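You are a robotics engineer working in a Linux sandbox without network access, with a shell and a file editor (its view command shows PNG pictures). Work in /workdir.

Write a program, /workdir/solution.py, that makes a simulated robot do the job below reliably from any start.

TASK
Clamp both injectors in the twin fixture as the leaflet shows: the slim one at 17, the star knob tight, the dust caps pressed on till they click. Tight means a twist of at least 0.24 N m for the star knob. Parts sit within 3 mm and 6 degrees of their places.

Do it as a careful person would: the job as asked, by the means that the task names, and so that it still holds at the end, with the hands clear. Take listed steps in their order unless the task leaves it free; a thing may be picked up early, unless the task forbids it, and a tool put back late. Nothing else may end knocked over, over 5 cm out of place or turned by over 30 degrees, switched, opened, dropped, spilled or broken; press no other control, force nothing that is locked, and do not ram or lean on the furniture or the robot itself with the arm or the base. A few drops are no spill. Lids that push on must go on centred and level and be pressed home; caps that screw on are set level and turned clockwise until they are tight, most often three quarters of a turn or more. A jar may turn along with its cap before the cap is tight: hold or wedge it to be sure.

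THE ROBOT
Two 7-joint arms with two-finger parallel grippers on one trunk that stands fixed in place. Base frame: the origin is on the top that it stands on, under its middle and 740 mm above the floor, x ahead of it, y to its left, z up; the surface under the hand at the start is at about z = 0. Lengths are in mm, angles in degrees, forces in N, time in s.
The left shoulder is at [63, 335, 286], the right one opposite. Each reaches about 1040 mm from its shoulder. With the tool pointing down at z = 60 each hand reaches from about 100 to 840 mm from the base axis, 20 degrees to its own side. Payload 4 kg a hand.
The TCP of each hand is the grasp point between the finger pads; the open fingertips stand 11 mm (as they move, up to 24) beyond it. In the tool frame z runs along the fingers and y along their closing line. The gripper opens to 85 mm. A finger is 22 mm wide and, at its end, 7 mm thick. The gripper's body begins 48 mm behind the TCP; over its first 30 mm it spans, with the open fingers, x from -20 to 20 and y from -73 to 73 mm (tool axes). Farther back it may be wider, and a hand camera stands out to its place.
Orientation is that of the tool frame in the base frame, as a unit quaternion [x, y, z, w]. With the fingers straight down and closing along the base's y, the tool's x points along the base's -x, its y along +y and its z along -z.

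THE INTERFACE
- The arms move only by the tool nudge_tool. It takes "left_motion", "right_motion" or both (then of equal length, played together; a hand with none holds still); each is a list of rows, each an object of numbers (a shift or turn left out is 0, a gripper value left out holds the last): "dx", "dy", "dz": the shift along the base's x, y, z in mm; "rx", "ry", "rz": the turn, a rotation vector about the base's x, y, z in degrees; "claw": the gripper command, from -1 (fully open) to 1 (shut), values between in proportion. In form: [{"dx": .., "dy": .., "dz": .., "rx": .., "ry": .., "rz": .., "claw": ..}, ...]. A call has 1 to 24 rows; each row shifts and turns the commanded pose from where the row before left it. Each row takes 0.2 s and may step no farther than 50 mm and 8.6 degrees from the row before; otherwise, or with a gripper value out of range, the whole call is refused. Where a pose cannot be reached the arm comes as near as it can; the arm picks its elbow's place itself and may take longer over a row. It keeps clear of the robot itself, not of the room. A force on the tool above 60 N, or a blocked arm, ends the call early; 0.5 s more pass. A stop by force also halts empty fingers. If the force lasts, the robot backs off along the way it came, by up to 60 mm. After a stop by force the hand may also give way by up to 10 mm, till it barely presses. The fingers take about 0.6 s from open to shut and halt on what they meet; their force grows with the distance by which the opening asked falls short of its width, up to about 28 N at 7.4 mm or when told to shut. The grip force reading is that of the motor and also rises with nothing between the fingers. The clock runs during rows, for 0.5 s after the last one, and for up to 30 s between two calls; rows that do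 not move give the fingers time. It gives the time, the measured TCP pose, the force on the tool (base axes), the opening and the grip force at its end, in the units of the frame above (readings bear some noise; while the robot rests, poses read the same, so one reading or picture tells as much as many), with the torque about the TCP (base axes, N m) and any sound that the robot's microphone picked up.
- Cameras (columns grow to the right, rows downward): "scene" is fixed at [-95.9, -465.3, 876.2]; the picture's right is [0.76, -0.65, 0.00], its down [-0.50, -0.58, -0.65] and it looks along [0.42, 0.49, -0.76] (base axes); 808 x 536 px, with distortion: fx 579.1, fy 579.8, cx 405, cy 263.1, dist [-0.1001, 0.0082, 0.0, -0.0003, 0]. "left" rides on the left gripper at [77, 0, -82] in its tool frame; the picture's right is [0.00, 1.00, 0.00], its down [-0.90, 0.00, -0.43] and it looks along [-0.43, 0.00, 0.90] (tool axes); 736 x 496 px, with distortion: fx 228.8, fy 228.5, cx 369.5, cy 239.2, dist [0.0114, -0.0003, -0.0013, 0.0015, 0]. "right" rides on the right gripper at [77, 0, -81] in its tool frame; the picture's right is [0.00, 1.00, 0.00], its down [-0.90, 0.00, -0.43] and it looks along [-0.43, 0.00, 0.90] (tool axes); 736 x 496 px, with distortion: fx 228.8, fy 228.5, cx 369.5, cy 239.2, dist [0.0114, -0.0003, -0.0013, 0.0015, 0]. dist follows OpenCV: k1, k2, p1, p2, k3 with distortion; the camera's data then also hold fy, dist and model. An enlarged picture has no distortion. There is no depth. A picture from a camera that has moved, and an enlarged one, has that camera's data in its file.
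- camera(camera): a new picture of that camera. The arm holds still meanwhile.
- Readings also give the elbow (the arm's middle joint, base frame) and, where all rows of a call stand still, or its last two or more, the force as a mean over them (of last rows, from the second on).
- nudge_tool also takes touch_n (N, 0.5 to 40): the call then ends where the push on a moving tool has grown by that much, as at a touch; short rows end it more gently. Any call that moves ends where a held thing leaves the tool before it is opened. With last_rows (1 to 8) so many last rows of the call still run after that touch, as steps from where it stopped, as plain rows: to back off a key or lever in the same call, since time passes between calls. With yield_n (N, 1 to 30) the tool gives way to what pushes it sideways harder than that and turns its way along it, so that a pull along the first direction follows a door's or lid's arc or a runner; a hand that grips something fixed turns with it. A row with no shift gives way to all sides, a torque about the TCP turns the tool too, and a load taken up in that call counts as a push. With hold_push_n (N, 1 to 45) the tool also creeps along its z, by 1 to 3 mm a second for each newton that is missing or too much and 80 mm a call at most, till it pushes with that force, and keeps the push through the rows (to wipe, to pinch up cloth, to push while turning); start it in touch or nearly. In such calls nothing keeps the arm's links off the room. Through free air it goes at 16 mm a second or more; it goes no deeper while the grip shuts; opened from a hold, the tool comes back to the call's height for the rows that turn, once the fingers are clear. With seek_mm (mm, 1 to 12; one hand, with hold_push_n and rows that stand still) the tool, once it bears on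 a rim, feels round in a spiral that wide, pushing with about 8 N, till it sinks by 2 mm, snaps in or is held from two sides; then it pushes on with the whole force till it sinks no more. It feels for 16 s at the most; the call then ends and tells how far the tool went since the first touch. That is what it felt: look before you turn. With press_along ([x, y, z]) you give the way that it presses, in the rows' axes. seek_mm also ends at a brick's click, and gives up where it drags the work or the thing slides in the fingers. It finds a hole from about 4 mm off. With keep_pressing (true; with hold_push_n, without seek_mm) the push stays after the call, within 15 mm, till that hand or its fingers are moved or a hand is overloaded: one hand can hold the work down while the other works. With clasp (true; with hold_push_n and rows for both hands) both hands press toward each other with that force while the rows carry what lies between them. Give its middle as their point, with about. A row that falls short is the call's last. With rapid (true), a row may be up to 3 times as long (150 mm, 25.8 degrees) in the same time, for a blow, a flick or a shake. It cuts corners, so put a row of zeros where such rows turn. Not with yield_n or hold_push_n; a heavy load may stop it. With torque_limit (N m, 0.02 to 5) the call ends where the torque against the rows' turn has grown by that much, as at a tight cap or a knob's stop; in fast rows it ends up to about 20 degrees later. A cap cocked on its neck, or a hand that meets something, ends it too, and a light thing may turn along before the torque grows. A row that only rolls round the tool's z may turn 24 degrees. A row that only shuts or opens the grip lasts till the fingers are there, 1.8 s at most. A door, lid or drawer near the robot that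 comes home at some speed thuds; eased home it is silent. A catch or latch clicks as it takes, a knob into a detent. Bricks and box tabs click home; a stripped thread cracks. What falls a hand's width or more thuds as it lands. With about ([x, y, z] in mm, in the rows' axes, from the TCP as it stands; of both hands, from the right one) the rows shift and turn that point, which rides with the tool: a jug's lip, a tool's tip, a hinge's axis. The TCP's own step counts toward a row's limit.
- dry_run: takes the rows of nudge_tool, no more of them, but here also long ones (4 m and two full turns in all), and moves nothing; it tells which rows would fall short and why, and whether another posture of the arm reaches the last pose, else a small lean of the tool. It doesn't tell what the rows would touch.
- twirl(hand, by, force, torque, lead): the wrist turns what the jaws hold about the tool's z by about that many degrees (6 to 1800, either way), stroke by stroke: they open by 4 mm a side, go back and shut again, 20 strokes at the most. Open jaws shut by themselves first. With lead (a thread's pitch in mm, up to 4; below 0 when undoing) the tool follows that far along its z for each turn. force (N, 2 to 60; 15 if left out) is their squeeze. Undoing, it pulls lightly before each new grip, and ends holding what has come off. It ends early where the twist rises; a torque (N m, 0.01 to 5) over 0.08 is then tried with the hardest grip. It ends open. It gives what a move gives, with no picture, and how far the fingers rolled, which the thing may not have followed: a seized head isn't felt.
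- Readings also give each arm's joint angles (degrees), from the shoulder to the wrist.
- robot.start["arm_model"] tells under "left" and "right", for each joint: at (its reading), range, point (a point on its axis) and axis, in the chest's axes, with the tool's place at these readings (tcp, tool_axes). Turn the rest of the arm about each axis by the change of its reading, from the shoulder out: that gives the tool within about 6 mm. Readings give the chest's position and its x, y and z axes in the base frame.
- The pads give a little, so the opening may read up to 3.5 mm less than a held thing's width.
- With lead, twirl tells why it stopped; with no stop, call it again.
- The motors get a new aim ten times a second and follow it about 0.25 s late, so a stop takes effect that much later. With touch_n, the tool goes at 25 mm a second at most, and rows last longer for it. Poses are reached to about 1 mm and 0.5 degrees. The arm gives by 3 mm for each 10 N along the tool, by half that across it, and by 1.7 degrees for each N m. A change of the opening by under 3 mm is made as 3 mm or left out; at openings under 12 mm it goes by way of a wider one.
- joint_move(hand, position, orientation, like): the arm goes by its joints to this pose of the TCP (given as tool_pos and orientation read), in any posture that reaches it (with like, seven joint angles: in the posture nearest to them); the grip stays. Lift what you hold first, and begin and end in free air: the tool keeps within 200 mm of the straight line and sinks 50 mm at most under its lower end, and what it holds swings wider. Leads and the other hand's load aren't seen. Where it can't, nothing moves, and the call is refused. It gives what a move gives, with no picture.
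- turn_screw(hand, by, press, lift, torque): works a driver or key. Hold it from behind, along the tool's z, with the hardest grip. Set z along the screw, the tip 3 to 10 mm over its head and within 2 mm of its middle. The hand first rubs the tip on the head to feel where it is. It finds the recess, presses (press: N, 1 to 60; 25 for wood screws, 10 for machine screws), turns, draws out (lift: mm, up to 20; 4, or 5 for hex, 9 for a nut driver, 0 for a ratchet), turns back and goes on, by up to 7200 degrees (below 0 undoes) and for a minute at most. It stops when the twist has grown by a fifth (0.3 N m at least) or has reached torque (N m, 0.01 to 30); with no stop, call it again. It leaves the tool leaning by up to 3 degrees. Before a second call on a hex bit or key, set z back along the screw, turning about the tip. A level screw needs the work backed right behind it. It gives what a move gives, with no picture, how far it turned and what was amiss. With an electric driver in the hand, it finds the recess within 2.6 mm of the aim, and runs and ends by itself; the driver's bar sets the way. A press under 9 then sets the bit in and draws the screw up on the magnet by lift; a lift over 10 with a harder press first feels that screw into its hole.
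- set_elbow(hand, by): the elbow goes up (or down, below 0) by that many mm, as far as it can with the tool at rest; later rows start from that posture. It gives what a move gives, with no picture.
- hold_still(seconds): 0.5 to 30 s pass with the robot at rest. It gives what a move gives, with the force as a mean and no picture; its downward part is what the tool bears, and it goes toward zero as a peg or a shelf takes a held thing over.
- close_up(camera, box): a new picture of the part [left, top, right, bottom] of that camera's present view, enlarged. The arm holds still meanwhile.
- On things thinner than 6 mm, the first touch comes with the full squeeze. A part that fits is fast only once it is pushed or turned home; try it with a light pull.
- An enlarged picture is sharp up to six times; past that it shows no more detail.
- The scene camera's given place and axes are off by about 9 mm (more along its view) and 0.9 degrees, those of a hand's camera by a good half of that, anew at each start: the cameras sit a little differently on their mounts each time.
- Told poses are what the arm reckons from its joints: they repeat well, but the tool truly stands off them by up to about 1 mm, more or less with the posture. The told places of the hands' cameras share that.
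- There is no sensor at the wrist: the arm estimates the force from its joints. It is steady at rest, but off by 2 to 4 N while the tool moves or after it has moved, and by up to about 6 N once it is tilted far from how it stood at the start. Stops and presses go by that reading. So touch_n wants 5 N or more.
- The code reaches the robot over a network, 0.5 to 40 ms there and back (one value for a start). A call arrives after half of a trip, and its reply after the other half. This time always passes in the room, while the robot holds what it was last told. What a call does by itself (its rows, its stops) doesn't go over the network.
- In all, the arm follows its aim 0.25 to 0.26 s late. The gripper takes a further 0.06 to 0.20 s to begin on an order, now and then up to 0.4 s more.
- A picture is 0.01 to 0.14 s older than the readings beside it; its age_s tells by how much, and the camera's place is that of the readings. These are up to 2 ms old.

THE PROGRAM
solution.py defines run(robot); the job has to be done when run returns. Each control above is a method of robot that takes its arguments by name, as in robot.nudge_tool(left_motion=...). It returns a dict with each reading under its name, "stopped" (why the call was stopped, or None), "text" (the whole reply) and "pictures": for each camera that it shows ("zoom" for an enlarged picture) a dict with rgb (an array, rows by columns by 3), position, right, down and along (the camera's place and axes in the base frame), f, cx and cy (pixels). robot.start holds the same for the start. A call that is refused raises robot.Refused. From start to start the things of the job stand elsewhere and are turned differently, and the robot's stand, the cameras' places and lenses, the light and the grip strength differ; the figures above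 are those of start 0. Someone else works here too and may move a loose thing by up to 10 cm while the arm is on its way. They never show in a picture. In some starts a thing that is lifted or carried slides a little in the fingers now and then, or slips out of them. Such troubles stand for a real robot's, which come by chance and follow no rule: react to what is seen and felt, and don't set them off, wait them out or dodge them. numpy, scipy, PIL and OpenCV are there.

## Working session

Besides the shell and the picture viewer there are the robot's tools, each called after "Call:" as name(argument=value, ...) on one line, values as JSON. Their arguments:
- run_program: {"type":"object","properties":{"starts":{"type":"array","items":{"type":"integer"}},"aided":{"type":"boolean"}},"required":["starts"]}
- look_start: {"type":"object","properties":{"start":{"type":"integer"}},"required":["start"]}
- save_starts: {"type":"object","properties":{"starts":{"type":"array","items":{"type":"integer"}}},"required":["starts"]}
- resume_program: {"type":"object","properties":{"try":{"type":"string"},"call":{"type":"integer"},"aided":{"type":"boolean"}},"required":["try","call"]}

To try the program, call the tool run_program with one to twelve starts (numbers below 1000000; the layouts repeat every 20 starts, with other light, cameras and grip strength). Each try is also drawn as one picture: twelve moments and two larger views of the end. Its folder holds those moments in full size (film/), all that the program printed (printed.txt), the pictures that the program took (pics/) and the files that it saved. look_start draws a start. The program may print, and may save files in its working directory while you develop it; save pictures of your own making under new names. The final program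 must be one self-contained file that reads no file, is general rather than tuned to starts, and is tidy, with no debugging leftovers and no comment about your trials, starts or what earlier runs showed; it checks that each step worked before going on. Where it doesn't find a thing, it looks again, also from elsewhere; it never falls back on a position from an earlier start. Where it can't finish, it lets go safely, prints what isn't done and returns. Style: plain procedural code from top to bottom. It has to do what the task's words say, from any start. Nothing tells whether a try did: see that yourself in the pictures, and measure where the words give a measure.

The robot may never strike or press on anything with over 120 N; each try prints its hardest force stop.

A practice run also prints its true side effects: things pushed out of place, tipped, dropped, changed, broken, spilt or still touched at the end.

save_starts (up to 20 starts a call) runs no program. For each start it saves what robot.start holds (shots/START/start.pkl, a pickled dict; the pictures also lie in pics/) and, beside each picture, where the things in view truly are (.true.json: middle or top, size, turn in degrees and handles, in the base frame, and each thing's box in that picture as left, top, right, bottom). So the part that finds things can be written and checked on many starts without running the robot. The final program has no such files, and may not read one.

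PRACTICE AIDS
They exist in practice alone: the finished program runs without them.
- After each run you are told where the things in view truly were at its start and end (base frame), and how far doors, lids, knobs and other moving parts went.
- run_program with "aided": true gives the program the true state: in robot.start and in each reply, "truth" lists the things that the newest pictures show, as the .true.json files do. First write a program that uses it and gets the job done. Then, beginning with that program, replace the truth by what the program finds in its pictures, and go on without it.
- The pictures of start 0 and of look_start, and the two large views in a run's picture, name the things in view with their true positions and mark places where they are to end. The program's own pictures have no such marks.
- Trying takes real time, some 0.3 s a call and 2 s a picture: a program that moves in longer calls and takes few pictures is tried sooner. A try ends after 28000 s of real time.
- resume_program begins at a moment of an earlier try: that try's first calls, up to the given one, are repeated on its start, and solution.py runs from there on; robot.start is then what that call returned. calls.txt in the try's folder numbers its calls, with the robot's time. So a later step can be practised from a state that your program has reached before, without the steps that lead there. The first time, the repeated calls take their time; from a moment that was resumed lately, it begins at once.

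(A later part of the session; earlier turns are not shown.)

Call:
run_program(starts=[20,21,22,23,24,25,26,27,28,29], aided=true)

```text
start 20: the program ran to its end; ended at 30 s after 14 calls; force stops 0; side effects: none; picture: runs/012_start20/film.png
truly, at the start (base frame, mm): spray chamber middle [438.0, -53.0, 30.0], turned -85.0 degrees; nozzle seat ring middle [201.0, 387.0, 5.0], turned 33.0 degrees; narrow clamping sleeve middle [171.0, -96.0, 16.0], turned 132.0 degrees; slim injector middle [301.0, 367.0, 64.0], turned -80.0 degrees; spray chamber middle [446.0, 49.0, 30.0], turned -136.0 degrees; nozzle seat ring middle [416.0, 148.0, 5.0], turned 167.0 degrees; wide clamping sleeve middle [234.0, -213.0, 16.0], turned -107.0 degrees; thick injector middle [313.0, 300.0, 64.0], turned -80.0 degrees; clamp bridge middle [462.0, -222.0, 18.0], turned -79.0 degrees; clamp washer middle [361.0, -135.0, 14.0], turned -87.0 degrees; inlet dust cap middle [293.0, -279.0, 8.0], turned -136.0 degrees; inlet dust cap middle [319.0, -210.0, 8.0], turned -126.0 degrees; star knob middle [378.0, -209.0, 15.0], turned 141.0 degrees; injector fixture leaflet middle [624.0, 45.0, 133.0], turned -89.0 degrees; injector rack middle [307.0, 332.0, 26.0], turned -80.0 degrees; washer perch middle [361.0, -135.0, 6.0], turned -87.0 degrees
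truly, at the end (base frame, mm): spray chamber middle [438.0, -53.0, 30.0], turned -85.0 degrees; nozzle seat ring middle [201.0, 387.0, 5.0], turned 33.0 degrees; narrow clamping sleeve middle [171.0, -96.0, 16.0], turned 132.0 degrees; slim injector middle [301.0, 367.0, 64.0], turned -80.0 degrees; spray chamber middle [446.0, 49.0, 30.0], turned -136.0 degrees; nozzle seat ring middle [416.0, 148.0, 5.0], turned 167.0 degrees; wide clamping sleeve middle [234.0, -213.0, 16.0], turned -107.0 degrees; thick injector middle [313.0, 300.0, 64.0], turned -80.0 degrees; clamp bridge middle [462.0, -222.0, 18.0], turned -79.0 degrees; clamp washer middle [361.0, -135.0, 14.0], turned -87.0 degrees; inlet dust cap middle [293.0, -279.0, 8.0], turned -136.0 degrees; inlet dust cap middle [319.0, -210.0, 8.0], turned -126.0 degrees; star knob middle [378.0, -209.0, 15.0], turned 141.0 degrees; washer perch middle [361.0, -135.0, 6.0], turned -87.0 degrees; clamp rest middle [462.0, -222.0, 7.0], turned -79.0 degrees; injector fixture leaflet middle [624.0, 45.0, 133.0], turned -89.0 degrees
29.5 60.14965867996216

start 21: the program ran to its end; ended at 30 s after 14 calls; force stops 0; side effects: none; picture: runs/012_start21/film.png
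truly, at the start (base frame, mm): spray chamber middle [481.0, 71.0, 30.0], turned -99.0 degrees; nozzle seat ring middle [411.0, 239.0, 5.0], turned 33.0 degrees; narrow clamping sleeve middle [210.0, 254.0, 16.0], turned 109.0 degrees; slim injector middle [383.0, 460.0, 64.0], turned -68.0 degrees; spray chamber middle [493.0, 368.0, 30.0], turned 166.0 degrees; nozzle seat ring middle [196.0, 559.0, 5.0], turned -115.0 degrees; wide clamping sleeve middle [216.0, -254.0, 16.0], turned 109.0 degrees; thick injector middle [408.0, 397.0, 64.0], turned -68.0 degrees; clamp bridge middle [468.0, -56.0, 18.0], turned -98.0 degrees; clamp washer middle [394.0, -36.0, 14.0], turned -102.0 degrees; inlet dust cap middle [224.0, -119.0, 8.0], turned 130.0 degrees; inlet dust cap middle [333.0, -113.0, 8.0], turned -114.0 degrees; star knob middle [364.0, -167.0, 15.0], turned -48.0 degrees; washer perch middle [394.0, -36.0, 6.0], turned -102.0 degrees; clamp rest middle [468.0, -56.0, 7.0], turned -98.0 degrees; injector fixture leaflet middle [628.0, 153.0, 133.0], turned -90.0 degrees
truly, at the end (base frame, mm): spray chamber middle [481.0, 71.0, 30.0], turned -99.0 degrees; nozzle seat ring middle [411.0, 239.0, 5.0], turned 33.0 degrees; narrow clamping sleeve middle [210.0, 254.0, 16.0], turned 109.0 degrees; slim injector middle [383.0, 460.0, 64.0], turned -68.0 degrees; spray chamber middle [493.0, 368.0, 30.0], turned 166.0 degrees; nozzle seat ring middle [196.0, 559.0, 5.0], turned -115.0 degrees; wide clamping sleeve middle [216.0, -254.0, 16.0], turned 109.0 degrees; thick injector middle [408.0, 397.0, 64.0], turned -68.0 degrees; clamp bridge middle [468.0, -56.0, 18.0], turned -98.0 degrees; clamp washer middle [394.0, -36.0, 14.0], turned -102.0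 degrees; inlet dust cap middle [224.0, -119.0, 8.0], turned 130.0 degrees; inlet dust cap middle [333.0, -113.0, 8.0], turned -114.0 degrees; star knob middle [364.0, -167.0, 15.0], turned -48.0 degrees; washer perch middle [394.0, -36.0, 6.0], turned -102.0 degrees; clamp rest middle [468.0, -56.0, 7.0], turned -98.0 degrees; drive pin middle [425.0, -447.0, 26.0], turned -90.0 degrees
29.7 63.3568115234375

start 22: the program ran to its end; ended at 29 s after 14 calls; force stops 0; side effects: none; picture: runs/012_start22/film.png
truly, at the start (base frame, mm): spray chamber middle [354.0, 489.0, 30.0], turned -60.0 degrees; nozzle seat ring middle [152.0, 174.0, 5.0], turned -79.0 degrees; narrow clamping sleeve middle [199.0, -57.0, 16.0], turned -142.0 degrees; slim injector middle [400.0, 374.0, 64.0], turned -103.0 degrees; spray chamber middle [120.0, 455.0, 30.0], turned 33.0 degrees; nozzle seat ring middle [421.0, 124.0, 5.0], turned -14.0 degrees; wide clamping sleeve middle [396.0, 41.0, 16.0], turned 8.0 degrees; thick injector middle [385.0, 307.0, 64.0], turned -103.0 degrees; clamp bridge middle [385.0, -113.0, 18.0], turned -98.0 degrees; clamp washer middle [277.0, -69.0, 14.0], turned -60.0 degrees; inlet dust cap middle [239.0, -199.0, 8.0], turned -83.0 degrees; inlet dust cap middle [201.0, -234.0, 8.0], turned 104.0 degrees; star knob middle [370.0, -236.0, 15.0], turned 167.0 degrees; injector rack middle [392.0, 339.0, 26.0], turned -103.0 degrees; injector fixture leaflet middle [579.0, 95.0, 133.0], turned -90.0 degrees; clamp rest middle [385.0, -113.0, 7.0], turned -98.0 degrees
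truly, at the end (base frame, mm): spray chamber middle [354.0, 489.0, 30.0], turned -60.0 degrees; nozzle seat ring middle [152.0, 174.0, 5.0], turned -79.0 degrees; narrow clamping sleeve middle [199.0, -57.0, 16.0], turned -142.0 degrees; slim injector middle [400.0, 374.0, 64.0], turned -103.0 degrees; spray chamber middle [120.0, 455.0, 30.0], turned 33.0 degrees; nozzle seat ring middle [421.0, 124.0, 5.0], turned -14.0 degrees; wide clamping sleeve middle [396.0, 41.0, 16.0], turned 8.0 degrees; thick injector middle [385.0, 307.0, 64.0], turned -103.0 degrees; clamp bridge middle [385.0, -113.0, 18.0], turned -98.0 degrees; clamp washer middle [277.0, -69.0, 14.0], turned -60.0 degrees; inlet dust cap middle [239.0, -199.0, 8.0], turned -83.0 degrees; inlet dust cap middle [201.0, -234.0, 8.0], turned 104.0 degrees; star knob middle [370.0, -236.0, 15.0], turned 167.0 degrees; clamp rest middle [385.0, -113.0, 7.0], turned -98.0 degrees; washer perch middle [277.0, -69.0, 6.0], turned -60.0 degrees; injector fixture leaflet middle [579.0, 95.0, 133.0], turned -90.0 degrees
28.8 45.959922313690186

start 23: the program ran to its end; ended at 30 s after 14 calls; force stops 0; side effects: none; picture: runs/012_start23/film.png
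truly, at the start (base frame, mm): spray chamber middle [314.0, 163.0, 30.0], turned 78.0 degrees; nozzle seat ring middle [418.0, 315.0, 5.0], turned -123.0 degrees; narrow clamping sleeve middle [105.0, 68.0, 16.0], turned 164.0 degrees; slim injector middle [310.0, 329.0, 64.0], turned -120.0 degrees; spray chamber middle [205.0, 27.0, 30.0], turned -73.0 degrees; nozzle seat ring middle [376.0, 419.0, 5.0], turned 52.0 degrees; wide clamping sleeve middle [420.0, -132.0, 16.0], turned -19.0 degrees; thick injector middle [276.0, 270.0, 64.0], turned -120.0 degrees; clamp bridge middle [463.0, -258.0, 18.0], turned -96.0 degrees; clamp washer middle [386.0, -203.0, 14.0], turned -69.0 degrees; inlet dust cap middle [174.0, -431.0, 8.0], turned 51.0 degrees; inlet dust cap middle [203.0, -263.0, 8.0], turned -116.0 degrees; star knob middle [336.0, -324.0, 15.0], turned -172.0 degrees; injector fixture leaflet middle [600.0, 79.0, 133.0], turned -82.0 degrees; injector rack middle [292.0, 298.0, 26.0], turned -120.0 degrees; washer perch middle [386.0, -203.0, 6.0], turned -69.0 degrees
truly, at the end (base frame, mm): spray chamber middle [314.0, 163.0, 30.0], turned 78.0 degrees; nozzle seat ring middle [418.0, 315.0, 5.0], turned -123.0 degrees; narrow clamping sleeve middle [105.0, 68.0, 16.0], turned 164.0 degrees; slim injector middle [310.0, 329.0, 64.0], turned -120.0 degrees; spray chamber middle [205.0, 27.0, 30.0], turned -73.0 degrees; nozzle seat ring middle [376.0, 419.0, 5.0], turned 52.0 degrees; wide clamping sleeve middle [420.0, -132.0, 16.0], turned -19.0 degrees; thick injector middle [276.0, 270.0, 64.0], turned -120.0 degrees; clamp bridge middle [463.0, -258.0, 18.0], turned -96.0 degrees; clamp washer middle [386.0, -203.0, 14.0], turned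 -69.0 degrees; inlet dust cap middle [174.0, -431.0, 8.0], turned 51.0 degrees; inlet dust cap middle [203.0, -263.0, 8.0], turned -116.0 degrees; star knob middle [336.0, -324.0, 15.0], turned -172.0 degrees; washer perch middle [386.0, -203.0, 6.0], turned -69.0 degrees; clamp rest middle [463.0, -258.0, 7.0], turned -96.0 degrees; injector fixture leaflet middle [600.0, 79.0, 133.0], turned -82.0 degrees
29.6 46.613922357559204

start 24: the program ran to its end; ended at 29 s after 14 calls; force stops 0; side effects: none; picture: runs/012_start24/film.png
truly, at the start (base frame, mm): spray chamber middle [450.0, 82.0, 30.0], turned -132.0 degrees; nozzle seat ring middle [355.0, 552.0, 5.0], turned -27.0 degrees; narrow clamping sleeve middle [125.0, 169.0, 16.0], turned 146.0 degrees; slim injector middle [327.0, 484.0, 64.0], turned -86.0 degrees; spray chamber middle [151.0, 369.0, 30.0], turned 7.0 degrees; nozzle seat ring middle [258.0, 340.0, 5.0], turned 29.0 degrees; wide clamping sleeve middle [87.0, 3.0, 16.0], turned -147.0 degrees; thick injector middle [332.0, 416.0, 64.0], turned -86.0 degrees; clamp bridge middle [450.0, -34.0, 18.0], turned -95.0 degrees; clamp washer middle [336.0, 34.0, 14.0], turned -61.0 degrees; inlet dust cap middle [276.0, -15.0, 8.0], turned 57.0 degrees; inlet dust cap middle [433.0, -144.0, 8.0], turned 19.0 degrees; star knob middle [323.0, -96.0, 15.0], turned 76.0 degrees; washer perch middle [336.0, 34.0, 6.0], turned -61.0 degrees; clamp rest middle [450.0, -34.0, 7.0], turned -95.0 degrees; injector fixture leaflet middle [607.0, 229.0, 133.0], turned -88.0 degrees
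truly, at the end (base frame, mm): spray chamber middle [450.0, 82.0, 30.0], turned -132.0 degrees; nozzle seat ring middle [355.0, 552.0, 5.0], turned -27.0 degrees; narrow clamping sleeve middle [125.0, 169.0, 16.0], turned 146.0 degrees; slim injector middle [327.0, 484.0, 64.0], turned -86.0 degrees; spray chamber middle [151.0, 369.0, 30.0], turned 7.0 degrees; nozzle seat ring middle [258.0, 340.0, 5.0], turned 29.0 degrees; wide clamping sleeve middle [87.0, 3.0, 16.0], turned -147.0 degrees; thick injector middle [332.0, 416.0, 64.0], turned -86.0 degrees; clamp bridge middle [450.0, -34.0, 18.0], turned -95.0 degrees; clamp washer middle [336.0, 34.0, 14.0], turned -61.0 degrees; inlet dust cap middle [276.0, -15.0, 8.0], turned 57.0 degrees; inlet dust cap middle [433.0, -144.0, 8.0], turned 19.0 degrees; star knob middle [323.0, -96.0, 15.0], turned 76.0 degrees; clamp rest middle [450.0, -34.0, 7.0], turned -95.0 degrees; washer perch middle [336.0, 34.0, 6.0], turned -61.0 degrees; drive pin middle [425.0, -397.0, 26.0], turned -90.0 degrees
29.0 58.26254677772522

start 25: the program ran to its end; ended at 29 s after 14 calls; force stops 0; side effects: none; picture: runs/012_start25/film.png
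truly, at the start (base frame, mm): spray chamber middle [216.0, 207.0, 30.0], turned 95.0 degrees; nozzle seat ring middle [160.0, 58.0, 5.0], turned 21.0 degrees; narrow clamping sleeve middle [460.0, 59.0, 16.0], turned 165.0 degrees; slim injector middle [437.0, 287.0, 64.0], turned -104.0 degrees; spray chamber middle [338.0, 164.0, 30.0], turned -120.0 degrees; nozzle seat ring middle [453.0, 117.0, 5.0], turned -36.0 degrees; wide clamping sleeve middle [438.0, -71.0, 16.0], turned 14.0 degrees; thick injector middle [421.0, 221.0, 64.0], turned -104.0 degrees; clamp bridge middle [438.0, -225.0, 18.0], turned -100.0 degrees; clamp washer middle [243.0, -114.0, 14.0], turned -96.0 degrees; inlet dust cap middle [181.0, -217.0, 8.0], turned -83.0 degrees; inlet dust cap middle [178.0, -408.0, 8.0], turned 90.0 degrees; star knob middle [290.0, -294.0, 15.0], turned -87.0 degrees; injector rack middle [429.0, 252.0, 26.0], turned -104.0 degrees; injector fixture leaflet middle [618.0, -12.0, 133.0], turned -92.0 degrees; washer perch middle [243.0, -114.0, 6.0], turned -96.0 degrees
truly, at the end (base frame, mm): spray chamber middle [216.0, 207.0, 30.0], turned 95.0 degrees; nozzle seat ring middle [160.0, 58.0, 5.0], turned 21.0 degrees; narrow clamping sleeve middle [460.0, 59.0, 16.0], turned 165.0 degrees; slim injector middle [437.0, 287.0, 64.0], turned -104.0 degrees; spray chamber middle [338.0, 164.0, 30.0], turned -120.0 degrees; nozzle seat ring middle [453.0, 117.0, 5.0], turned -36.0 degrees; wide clamping sleeve middle [438.0, -71.0, 16.0], turned 14.0 degrees; thick injector middle [421.0, 221.0, 64.0], turned -104.0 degrees; clamp bridge middle [438.0, -225.0, 18.0], turned -100.0 degrees; clamp washer middle [243.0, -114.0, 14.0], turned -96.0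 degrees; inlet dust cap middle [181.0, -217.0, 8.0], turned -83.0 degrees; inlet dust cap middle [178.0, -408.0, 8.0], turned 90.0 degrees; star knob middle [290.0, -294.0, 15.0], turned -87.0 degrees; clamp rest middle [438.0, -225.0, 7.0], turned -100.0 degrees; washer perch middle [243.0, -114.0, 6.0], turned -96.0 degrees; injector fixture leaflet middle [618.0, -12.0, 133.0], turned -92.0 degrees
28.9 44.287182092666626

start 26: the program ran to its end; ended at 26 s after 14 calls; force stops 0; side effects: none; picture: runs/012_start26/film.png
truly, at the start (base frame, mm): spray chamber middle [302.0, 411.0, 30.0], turned 6.0 degrees; nozzle seat ring middle [225.0, 431.0, 5.0], turned -89.0 degrees; narrow clamping sleeve middle [500.0, -188.0, 16.0], turned -10.0 degrees; slim injector middle [489.0, 348.0, 64.0], turned -96.0 degrees; spray chamber middle [226.0, 90.0, 30.0], turned -83.0 degrees; nozzle seat ring middle [307.0, 329.0, 5.0], turned -132.0 degrees; wide clamping sleeve middle [215.0, -100.0, 16.0], turned 104.0 degrees; thick injector middle [482.0, 280.0, 64.0], turned -96.0 degrees; clamp bridge middle [415.0, -110.0, 18.0], turned -93.0 degrees; clamp washer middle [447.0, 46.0, 14.0], turned -105.0 degrees; inlet dust cap middle [284.0, -152.0, 8.0], turned -142.0 degrees; inlet dust cap middle [242.0, -278.0, 8.0], turned -19.0 degrees; star knob middle [243.0, -35.0, 15.0], turned 166.0 degrees; washer perch middle [447.0, 46.0, 6.0], turned -105.0 degrees; clamp rest middle [415.0, -110.0, 7.0], turned -93.0 degrees; injector fixture leaflet middle [629.0, 145.0, 133.0], turned -90.0 degrees
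truly, at the end (base frame, mm): spray chamber middle [302.0, 411.0, 30.0], turned 6.0 degrees; nozzle seat ring middle [225.0, 431.0, 5.0], turned -89.0 degrees; narrow clamping sleeve middle [500.0, -188.0, 16.0], turned -10.0 degrees; slim injector middle [489.0, 348.0, 64.0], turned -96.0 degrees; spray chamber middle [226.0, 90.0, 30.0], turned -83.0 degrees; nozzle seat ring middle [307.0, 329.0, 5.0], turned -132.0 degrees; wide clamping sleeve middle [215.0, -100.0, 16.0], turned 104.0 degrees; thick injector middle [482.0, 280.0, 64.0], turned -96.0 degrees; clamp bridge middle [415.0, -110.0, 18.0], turned -93.0 degrees; clamp washer middle [447.0, 46.0, 14.0], turned -105.0 degrees; inlet dust cap middle [284.0, -152.0, 8.0], turned -142.0 degrees; inlet dust cap middle [242.0, -278.0, 8.0], turned -19.0 degrees; star knob middle [243.0, -35.0, 15.0], turned 166.0 degrees; clamp rest middle [415.0, -110.0, 7.0], turned -93.0 degrees; washer perch middle [447.0, 46.0, 6.0], turned -105.0 degrees; injector fixture leaflet middle [629.0, 145.0, 133.0], turned -90.0 degrees
25.8 56.315263986587524

start 27: the program ran to its end; ended at 30 s after 14 calls; force stops 0; side effects: none; picture: runs/012_start27/film.png
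truly, at the start (base frame, mm): spray chamber middle [230.0, -12.0, 30.0], turned 10.0 degrees; nozzle seat ring middle [274.0, 394.0, 5.0], turned 37.0 degrees; narrow clamping sleeve middle [481.0, 133.0, 16.0], turned 12.0 degrees; slim injector middle [373.0, 393.0, 64.0], turned -92.0 degrees; spray chamber middle [393.0, 238.0, 30.0], turned 117.0 degrees; nozzle seat ring middle [169.0, 191.0, 5.0], turned -16.0 degrees; wide clamping sleeve middle [230.0, -102.0, 16.0], turned -79.0 degrees; thick injector middle [371.0, 326.0, 64.0], turned -92.0 degrees; clamp bridge middle [462.0, -161.0, 18.0], turned -73.0 degrees; clamp washer middle [468.0, 25.0, 14.0], turned -109.0 degrees; inlet dust cap middle [203.0, -206.0, 8.0], turned -150.0 degrees; inlet dust cap middle [345.0, -265.0, 8.0], turned -162.0 degrees; star knob middle [299.0, -195.0, 15.0], turned -50.0 degrees; injector rack middle [372.0, 358.0, 26.0], turned -92.0 degrees; injector fixture leaflet middle [622.0, 77.0, 133.0], turned -91.0 degrees; washer perch middle [468.0, 25.0, 6.0], turned -109.0 degrees
truly, at the end (base frame, mm): spray chamber middle [230.0, -12.0, 30.0], turned 10.0 degrees; nozzle seat ring middle [274.0, 394.0, 5.0], turned 37.0 degrees; narrow clamping sleeve middle [481.0, 133.0, 16.0], turned 12.0 degrees; slim injector middle [373.0, 393.0, 64.0], turned -92.0 degrees; spray chamber middle [393.0, 238.0, 30.0], turned 117.0 degrees; nozzle seat ring middle [169.0, 191.0, 5.0], turned -16.0 degrees; wide clamping sleeve middle [230.0, -102.0, 16.0], turned -79.0 degrees; thick injector middle [371.0, 326.0, 64.0], turned -92.0 degrees; clamp bridge middle [462.0, -161.0, 18.0], turned -73.0 degrees; clamp washer middle [468.0, 25.0, 14.0], turned -109.0 degrees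; inlet dust cap middle [203.0, -206.0, 8.0], turned -150.0 degrees; inlet dust cap middle [345.0, -265.0, 8.0], turned -162.0 degrees; star knob middle [299.0, -195.0, 15.0], turned -50.0 degrees; clamp rest middle [462.0, -161.0, 7.0], turned -73.0 degrees; washer perch middle [468.0, 25.0, 6.0], turned -109.0 degrees; injector fixture leaflet middle [622.0, 77.0, 133.0], turned -91.0 degrees
30.1 49.600480794906616

start 28: the program ran to its end; ended at 31 s after 14 calls; force stops 0; side effects: none; picture: runs/012_start28/film.png
truly, at the start (base frame, mm): spray chamber middle [146.0, -52.0, 30.0], turned 166.0 degrees; nozzle seat ring middle [185.0, 211.0, 5.0], turned -27.0 degrees; narrow clamping sleeve middle [177.0, 66.0, 16.0], turned -158.0 degrees; slim injector middle [391.0, 247.0, 64.0], turned -68.0 degrees; spray chamber middle [413.0, -9.0, 30.0], turned 4.0 degrees; nozzle seat ring middle [219.0, 267.0, 5.0], turned 68.0 degrees; wide clamping sleeve middle [190.0, -195.0, 16.0], turned 96.0 degrees; thick injector middle [417.0, 185.0, 64.0], turned -68.0 degrees; clamp bridge middle [413.0, -238.0, 18.0], turned -73.0 degrees; clamp washer middle [278.0, -185.0, 14.0], turned -81.0 degrees; inlet dust cap middle [108.0, -397.0, 8.0], turned 15.0 degrees; inlet dust cap middle [242.0, -326.0, 8.0], turned 89.0 degrees; star knob middle [284.0, -247.0, 15.0], turned 91.0 degrees; injector fixture leaflet middle [579.0, 45.0, 133.0], turned -90.0 degrees; injector rack middle [405.0, 215.0, 26.0], turned -68.0 degrees; clamp rest middle [413.0, -238.0, 7.0], turned -73.0 degrees
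truly, at the end (base frame, mm): spray chamber middle [146.0, -52.0, 30.0], turned 166.0 degrees; nozzle seat ring middle [185.0, 211.0, 5.0], turned -27.0 degrees; narrow clamping sleeve middle [177.0, 66.0, 16.0], turned -158.0 degrees; slim injector middle [391.0, 247.0, 64.0], turned -68.0 degrees; spray chamber middle [413.0, -9.0, 30.0], turned 4.0 degrees; nozzle seat ring middle [219.0, 267.0, 5.0], turned 68.0 degrees; wide clamping sleeve middle [190.0, -195.0, 16.0], turned 96.0 degrees; thick injector middle [417.0, 185.0, 64.0], turned -68.0 degrees; clamp bridge middle [413.0, -238.0, 18.0], turned -73.0 degrees; clamp washer middle [278.0, -185.0, 14.0], turned -81.0 degrees; inlet dust cap middle [108.0, -397.0, 8.0], turned 15.0 degrees; inlet dust cap middle [242.0, -326.0, 8.0], turned 89.0 degrees; star knob middle [284.0, -247.0, 15.0], turned 91.0 degrees; clamp rest middle [413.0, -238.0, 7.0], turned -73.0 degrees; washer perch middle [278.0, -185.0, 6.0], turned -81.0 degrees; injector fixture leaflet middle [579.0, 45.0, 133.0], turned -90.0 degrees
31.0 47.854663133621216

start 29: the program ran to its end; ended at 30 s after 14 calls; force stops 0; side effects: none; picture: runs/012_start29/film.png
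truly, at the start (base frame, mm): spray chamber middle [163.0, -35.0, 30.0], turned 105.0 degrees; nozzle seat ring middle [436.0, 249.0, 5.0], turned -143.0 degrees; narrow clamping sleeve middle [77.0, -431.0, 16.0], turned 89.0 degrees; slim injector middle [325.0, 177.0, 64.0], turned -91.0 degrees; spray chamber middle [422.0, 17.0, 30.0], turned 142.0 degrees; nozzle seat ring middle [226.0, 129.0, 5.0], turned 131.0 degrees; wide clamping sleeve middle [79.0, -246.0, 16.0], turned -35.0 degrees; thick injector middle [323.0, 109.0, 64.0], turned -91.0 degrees; clamp bridge middle [398.0, -196.0, 18.0], turned -79.0 degrees; clamp washer middle [310.0, -251.0, 14.0], turned -90.0 degrees; inlet dust cap middle [156.0, -472.0, 8.0], turned -86.0 degrees; inlet dust cap middle [241.0, -403.0, 8.0], turned 8.0 degrees; star knob middle [296.0, -321.0, 15.0], turned 54.0 degrees; injector fixture leaflet middle [562.0, -104.0, 133.0], turned -90.0 degrees; washer perch middle [310.0, -251.0, 6.0], turned -90.0 degrees; clamp rest middle [398.0, -196.0, 7.0], turned -79.0 degrees
truly, at the end (base frame, mm): spray chamber middle [163.0, -35.0, 30.0], turned 105.0 degrees; nozzle seat ring middle [436.0, 249.0, 5.0], turned -143.0 degrees; narrow clamping sleeve middle [77.0, -431.0, 16.0], turned 89.0 degrees; slim injector middle [325.0, 177.0, 64.0], turned -91.0 degrees; spray chamber middle [422.0, 17.0, 30.0], turned 142.0 degrees; nozzle seat ring middle [226.0, 129.0, 5.0], turned 131.0 degrees; wide clamping sleeve middle [79.0, -246.0, 16.0], turned -35.0 degrees; thick injector middle [323.0, 109.0, 64.0], turned -91.0 degrees; clamp bridge middle [398.0, -196.0, 18.0], turned -79.0 degrees; clamp washer middle [310.0, -251.0, 14.0], turned -90.0 degrees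; inlet dust cap middle [156.0, -472.0, 8.0], turned -86.0 degrees; inlet dust cap middle [241.0, -403.0, 8.0], turned 8.0 degrees; star knob middle [296.0, -321.0, 15.0], turned 54.0 degrees; injector fixture leaflet middle [562.0, -104.0, 133.0], turned -90.0 degrees; clamp rest middle [398.0, -196.0, 7.0], turned -79.0 degrees; washer perch middle [310.0, -251.0, 6.0], turned -90.0 degrees
29.9 47.45761752128601
```

```bash
cd /workdir && ls && cat dev/mlib.py && cat solution.py | tail -40 && ls runs
```

```text
dev
pics
runs
shots
solution.py
start0
import numpy as np, cv2, pickle, math, time
from PIL import Image
from scipy.spatial.transform import Rotation as Rot
S = {}
DOWN = np.diag([-1.,1.,-1.])
BASE={'left':np.array([60.,330.]),'right':np.array([60.,-330.])}
def ori(yaw, pitch=0., roll=0.):
    return Rot.from_euler('ZYX',[yaw,pitch,roll],degrees=True).as_matrix()@DOWN
def init(robot):
    S['robot']=robot; S['r']=robot.start; S['t0']=time.time()
    for h in ('left','right'): S[h]=list(pose(h))
def pose(h):
    r=S['r']; return np.array(r[h+'_tool_pos']), Rot.from_quat(r[h+'_orientation']).as_matrix()
def polar(h,p,R):
    w=p-309.5*R[:,2]; d=w[:2]-BASE[h]; az=np.degrees(np.arctan2(d[1],d[0]))
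    y,pi,ro=Rot.from_matrix(R@DOWN).as_euler('ZYX',degrees=True)
    return np.array([np.hypot(*d),az,p[2],(y-az)%360,pi,ro])
def unpolar(h,c):
    R=ori(c[1]+c[3],c[4],c[5]); a=np.radians(c[1])
    xy=BASE[h]+c[0]*np.array([np.cos(a),np.sin(a)])+309.5*R[:2,2]
    return np.r_[xy,c[2]],R
def to_rows(p0,R0,poses):
    rows=[]
    for p,R in poses:
        rows.append(dict(zip(('dx','dy','dz','rx','ry','rz'),map(float,np.r_[p-p0,Rot.from_matrix(R@R0.T).as_rotvec(degrees=True)])))); p0,R0=p,R
    return rows
def send(h,rows,**kw):
    while rows:
        part,rows=rows[:24],rows[24:]
        S['r']=r=S['robot'].nudge_tool(**{h+'_motion':part},**kw)
        for w in part:
            S[h][0]=S[h][0]+[w.get(k,0) for k in('dx','dy','dz')]; S[h][1]=Rot.from_rotvec([w.get(k,0) for k in('rx','ry','rz')],degrees=True).as_matrix()@S[h][1]
        if r['stopped'] or np.linalg.norm(S[h][0]-pose(h)[0])>2.5 or 'hold_push_n' in kw:
            S[h]=list(pose(h))
        ex=extra(r)
        if ex: print('   !',[e[:110] for e in ex])
        if r['stopped']: break
    return r
STD=('clock','tool_pos','orientation','contact_force','moment','width','grasp_force','joint angles','elbow','chest','joints allow','mean force','stops so far')
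def extra(r):
    return [l for l in r['text'].split('\n') if not any(s in l.split(':')[0] for s in STD)]
def swing(h,p,R):
    a,b=polar(h,*S[h]),polar(h,np.array(p,float),R)
    for n in range(1,200):
        rows=to_rows(*S[h],[unpolar(h,a+(b-a)*k/n) for k in range(1,n+1)])
        if all(math.hypot(w['dx'],w['dy'],w['dz'])<45 and math.hypot(w['rx'],w['ry'],w['rz'])<8.4 for w in rows): break
    return send(h,rows+[{}])
def line(h,p,R=None,step=30,still=1,**kw):
    p0,R0=S[h]; R=R0 if R is None else R; d=np.array(p,float)-p0; rv=Rot.from_matrix(R@R0.T).as_rotvec(degrees=True)
    n=max(1,int(np.ceil(np.linalg.norm(d)/step)),int(np.ceil(np.linalg.norm(rv)/8)))
    row=dict(zip(('dx','dy','dz','rx','ry','rz'),map(float,np.r_[d,rv]/n)))
    return send(h,[dict(row) for _ in range(n)]+[{}]*still,**kw)
def dz(h,d,**kw): return line(h,S[h][0]+[0,0,d],**kw)
def jaw(h,w): return send(h,[{'claw':float(np.clip(1-w/42.5,-1,1))}])
def natural(h,p,R):
    r,az,z,rel,pi,ro=polar(h,np.array(p,float),R); w=np.array(p)-309.5*R[:,2]; dzz=w[2]-286; d=np.hypot(r,dzz)
    q4=np.degrees(np.arccos(np.clip((d*d-421**2-314**2)/(2*421*314),-1,1))); q2=90-np.degrees(np.arctan2(dzz,r))-np.degrees(np.arccos(np.clip((d*d+421**2-314**2)/(2*421*d),-1,1)))
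    s=1 if h=='left' else -1
    return [float(v) for v in (-s*az,q2,0,q4,0,180-q2-q4,s*(180-rel))]
def jmove(h,p,R):
    S['r']=r=S['robot'].joint_move(hand=h,position=[float(v) for v in p],orientation=Rot.from_matrix(R).as_quat().tolist(),like=natural(h,p,R))
    S[h]=[np.array(p,float),R]; print('jm',np.round(natural(h,p,R)),r[h+'_joint angles'],extra(r))
def show(h,tag=''):
    r=S['r']; print(tag,r['clock'],r[h+'_tool_pos'],'err',np.round(pose(h)[0]-S[h][0],1),'F',r[h+'_contact_force'],'M',r[h+'_moment'],'w',r[h+'_width'],r[h+'_grasp_force'],'q',np.round(r[h+'_joint angles']).astype(int).tolist())
def campose(h):
    p,R=pose(h)
    return p+R@[77,0,-82], R@np.array([[0,1,0],[-.902,0,-.431],[-.431,0,.902]]).T
def zoom(h,P,half,name=None):
    c,A=campose(h); d=A.T@(np.array(P,float)-c)
    k=dict(cx=369.5,cy=239.2,f=228.8)
    u=k['cx']+k['f']*d[0]/d[2]; v=k['cy']+k['f']*d[1]/d[2]
    hw=max(half*k['f']/d[2],41); hh=hw; hw=hw*736/496
    box=[int(max(0,u-hw)),int(max(0,v-hh)),int(min(736,u+hw)),int(min(496,v+hh))]
    q=S['robot'].close_up(camera=h,box=box); q['r']={k:v for k,v in S['r'].items() if k!='pictures'}; q['hand']=h
    if name:
        pickle.dump(q,open(name+'.pkl','wb'))
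        Image.fromarray(q['pictures']['zoom']['rgb'][::-1,::-1]).save(name+'.png')
    return q
def tip(w): return 11+13*(np.sqrt(57.1**2-(w/2-4.9)**2)-43)/13.9
def natural(h,p,R):
    r,az,z,rel,pi,ro=polar(h,np.array(p,float),R); w=np.array(p)-309.5*R[:,2]; dzz=w[2]-286; d=np.hypot(r,dzz)
    q4=np.degrees(np.arccos(np.clip((d*d-421**2-314**2)/(2*421*314),-1,1))); q2=90-np.degrees(np.arctan2(dzz,r))-np.degrees(np.arccos(np.clip((d*d+421**2-314**2)/(2*421*d),-1,1)))
    s=1 if h=='left' else -1
    return [float(v) for v in (-s*az,q2,0,q4,0,180-q2-q4,s*(180-rel))]
def jmove(h,p,R):
    S['r']=r=S['robot'].joint_move(hand=h,position=[float(v) for v in p],orientation=Rot.from_matrix(R).as_quat().tolist(),like=natural(h,p,R))
    S[h]=[np.array(p,float),R]; print('jm',np.round(natural(h,p,R)),r[h+'_joint angles'],extra(r))
def show(h,tag=''):
    r=S['r']; print(tag,r['clock'],r[h+'_tool_pos'],'err',np.round(pose(h)[0]-S[h][0],1),'F',r[h+'_contact_force'],'M',r[h+'_moment'],'w',r[h+'_width'],r[h+'_grasp_force'],'q',np.round(r[h+'_joint angles']).astype(int).tolist())
def campose(h):
    p,R=pose(h)
    return p+R@[77,0,-82], R@np.array([[0,1,0],[-.902,0,-.431],[-.431,0,.902]]).T
def zoom(h,P,half,name=None):
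    c,A=campose(h); d=A.T@(np.array(P,float)-c)
    k=dict(cx=369.5,cy=239.2,f=228.8)
    u=k['cx']+k['f']*d[0]/d[2]; v=k['cy']+k['f']*d[1]/d[2]
    hw=max(half*k['f']/d[2],41); hh=hw; hw=hw*736/496
    box=[int(max(0,u-hw)),int(max(0,v-hh)),int(min(736,u+hw)),int(min(496,v+hh))]
    q=S['robot'].close_up(camera=h,box=box); q['r']={k:v for k,v in S['r'].items() if k!='pictures'}; q['hand']=h
    if name:
        pickle.dump(q,open(name+'.pkl','wb'))
        Image.fromarray(q['pictures']['zoom']['rgb'][::-1,::-1]).save(name+'.png')
    return q
def tip(w): return 11+13*(np.sqrt(57.1**2-(w/2-4.9)**2)-43)/13.9
def full(h,name):
    q=S['robot'].close_up(camera=h,box=[0,0,736,496]); q['r']={k:v for k,v in S['r'].items() if k!='pictures'}; q['hand']=h
    pickle.dump(q,open(name+'.pkl','wb'))
def run(robot):
    init(robot)
    S['r']=robot.joint_move(hand='right',position=[110,-640,350],orientation=Rot.from_matrix(ori(110)).as_quat().tolist(),like=natural('right',[110,-640,350],ori(110))); S['right']=list(pose('right'))
    S['r']=robot.joint_move(hand='left',position=[380,170,340],orientation=Rot.from_matrix(ori(180)).as_quat().tolist(),like=natural('left',[380,170,340],ori(180))); S['left']=list(pose('left'))
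    full('left','s0')
    swing('left',[230,90,340],ori(180)); full('left','s1')
    swing('left',[360,500,340],ori(180)); full('left','s2')
    swing('left',[110,640,350],ori(250)); full('left','s3')
    full('right','s4')
    swing('right',[360,-450,340],ori(180)); full('right','s5')
    swing('right',[380,-130,340],ori(180)); full('right','s6')
    print(S['r']['clock'],time.time()-S['t0'])
002_start0
003_start0
004_start0
005_start0
006_start0
007_start0
008_start0
009_start0
010_start0
011_start0
012_start20
012_start21
012_start22
012_start23
012_start24
012_start25
012_start26
012_start27
012_start28
012_start29
```

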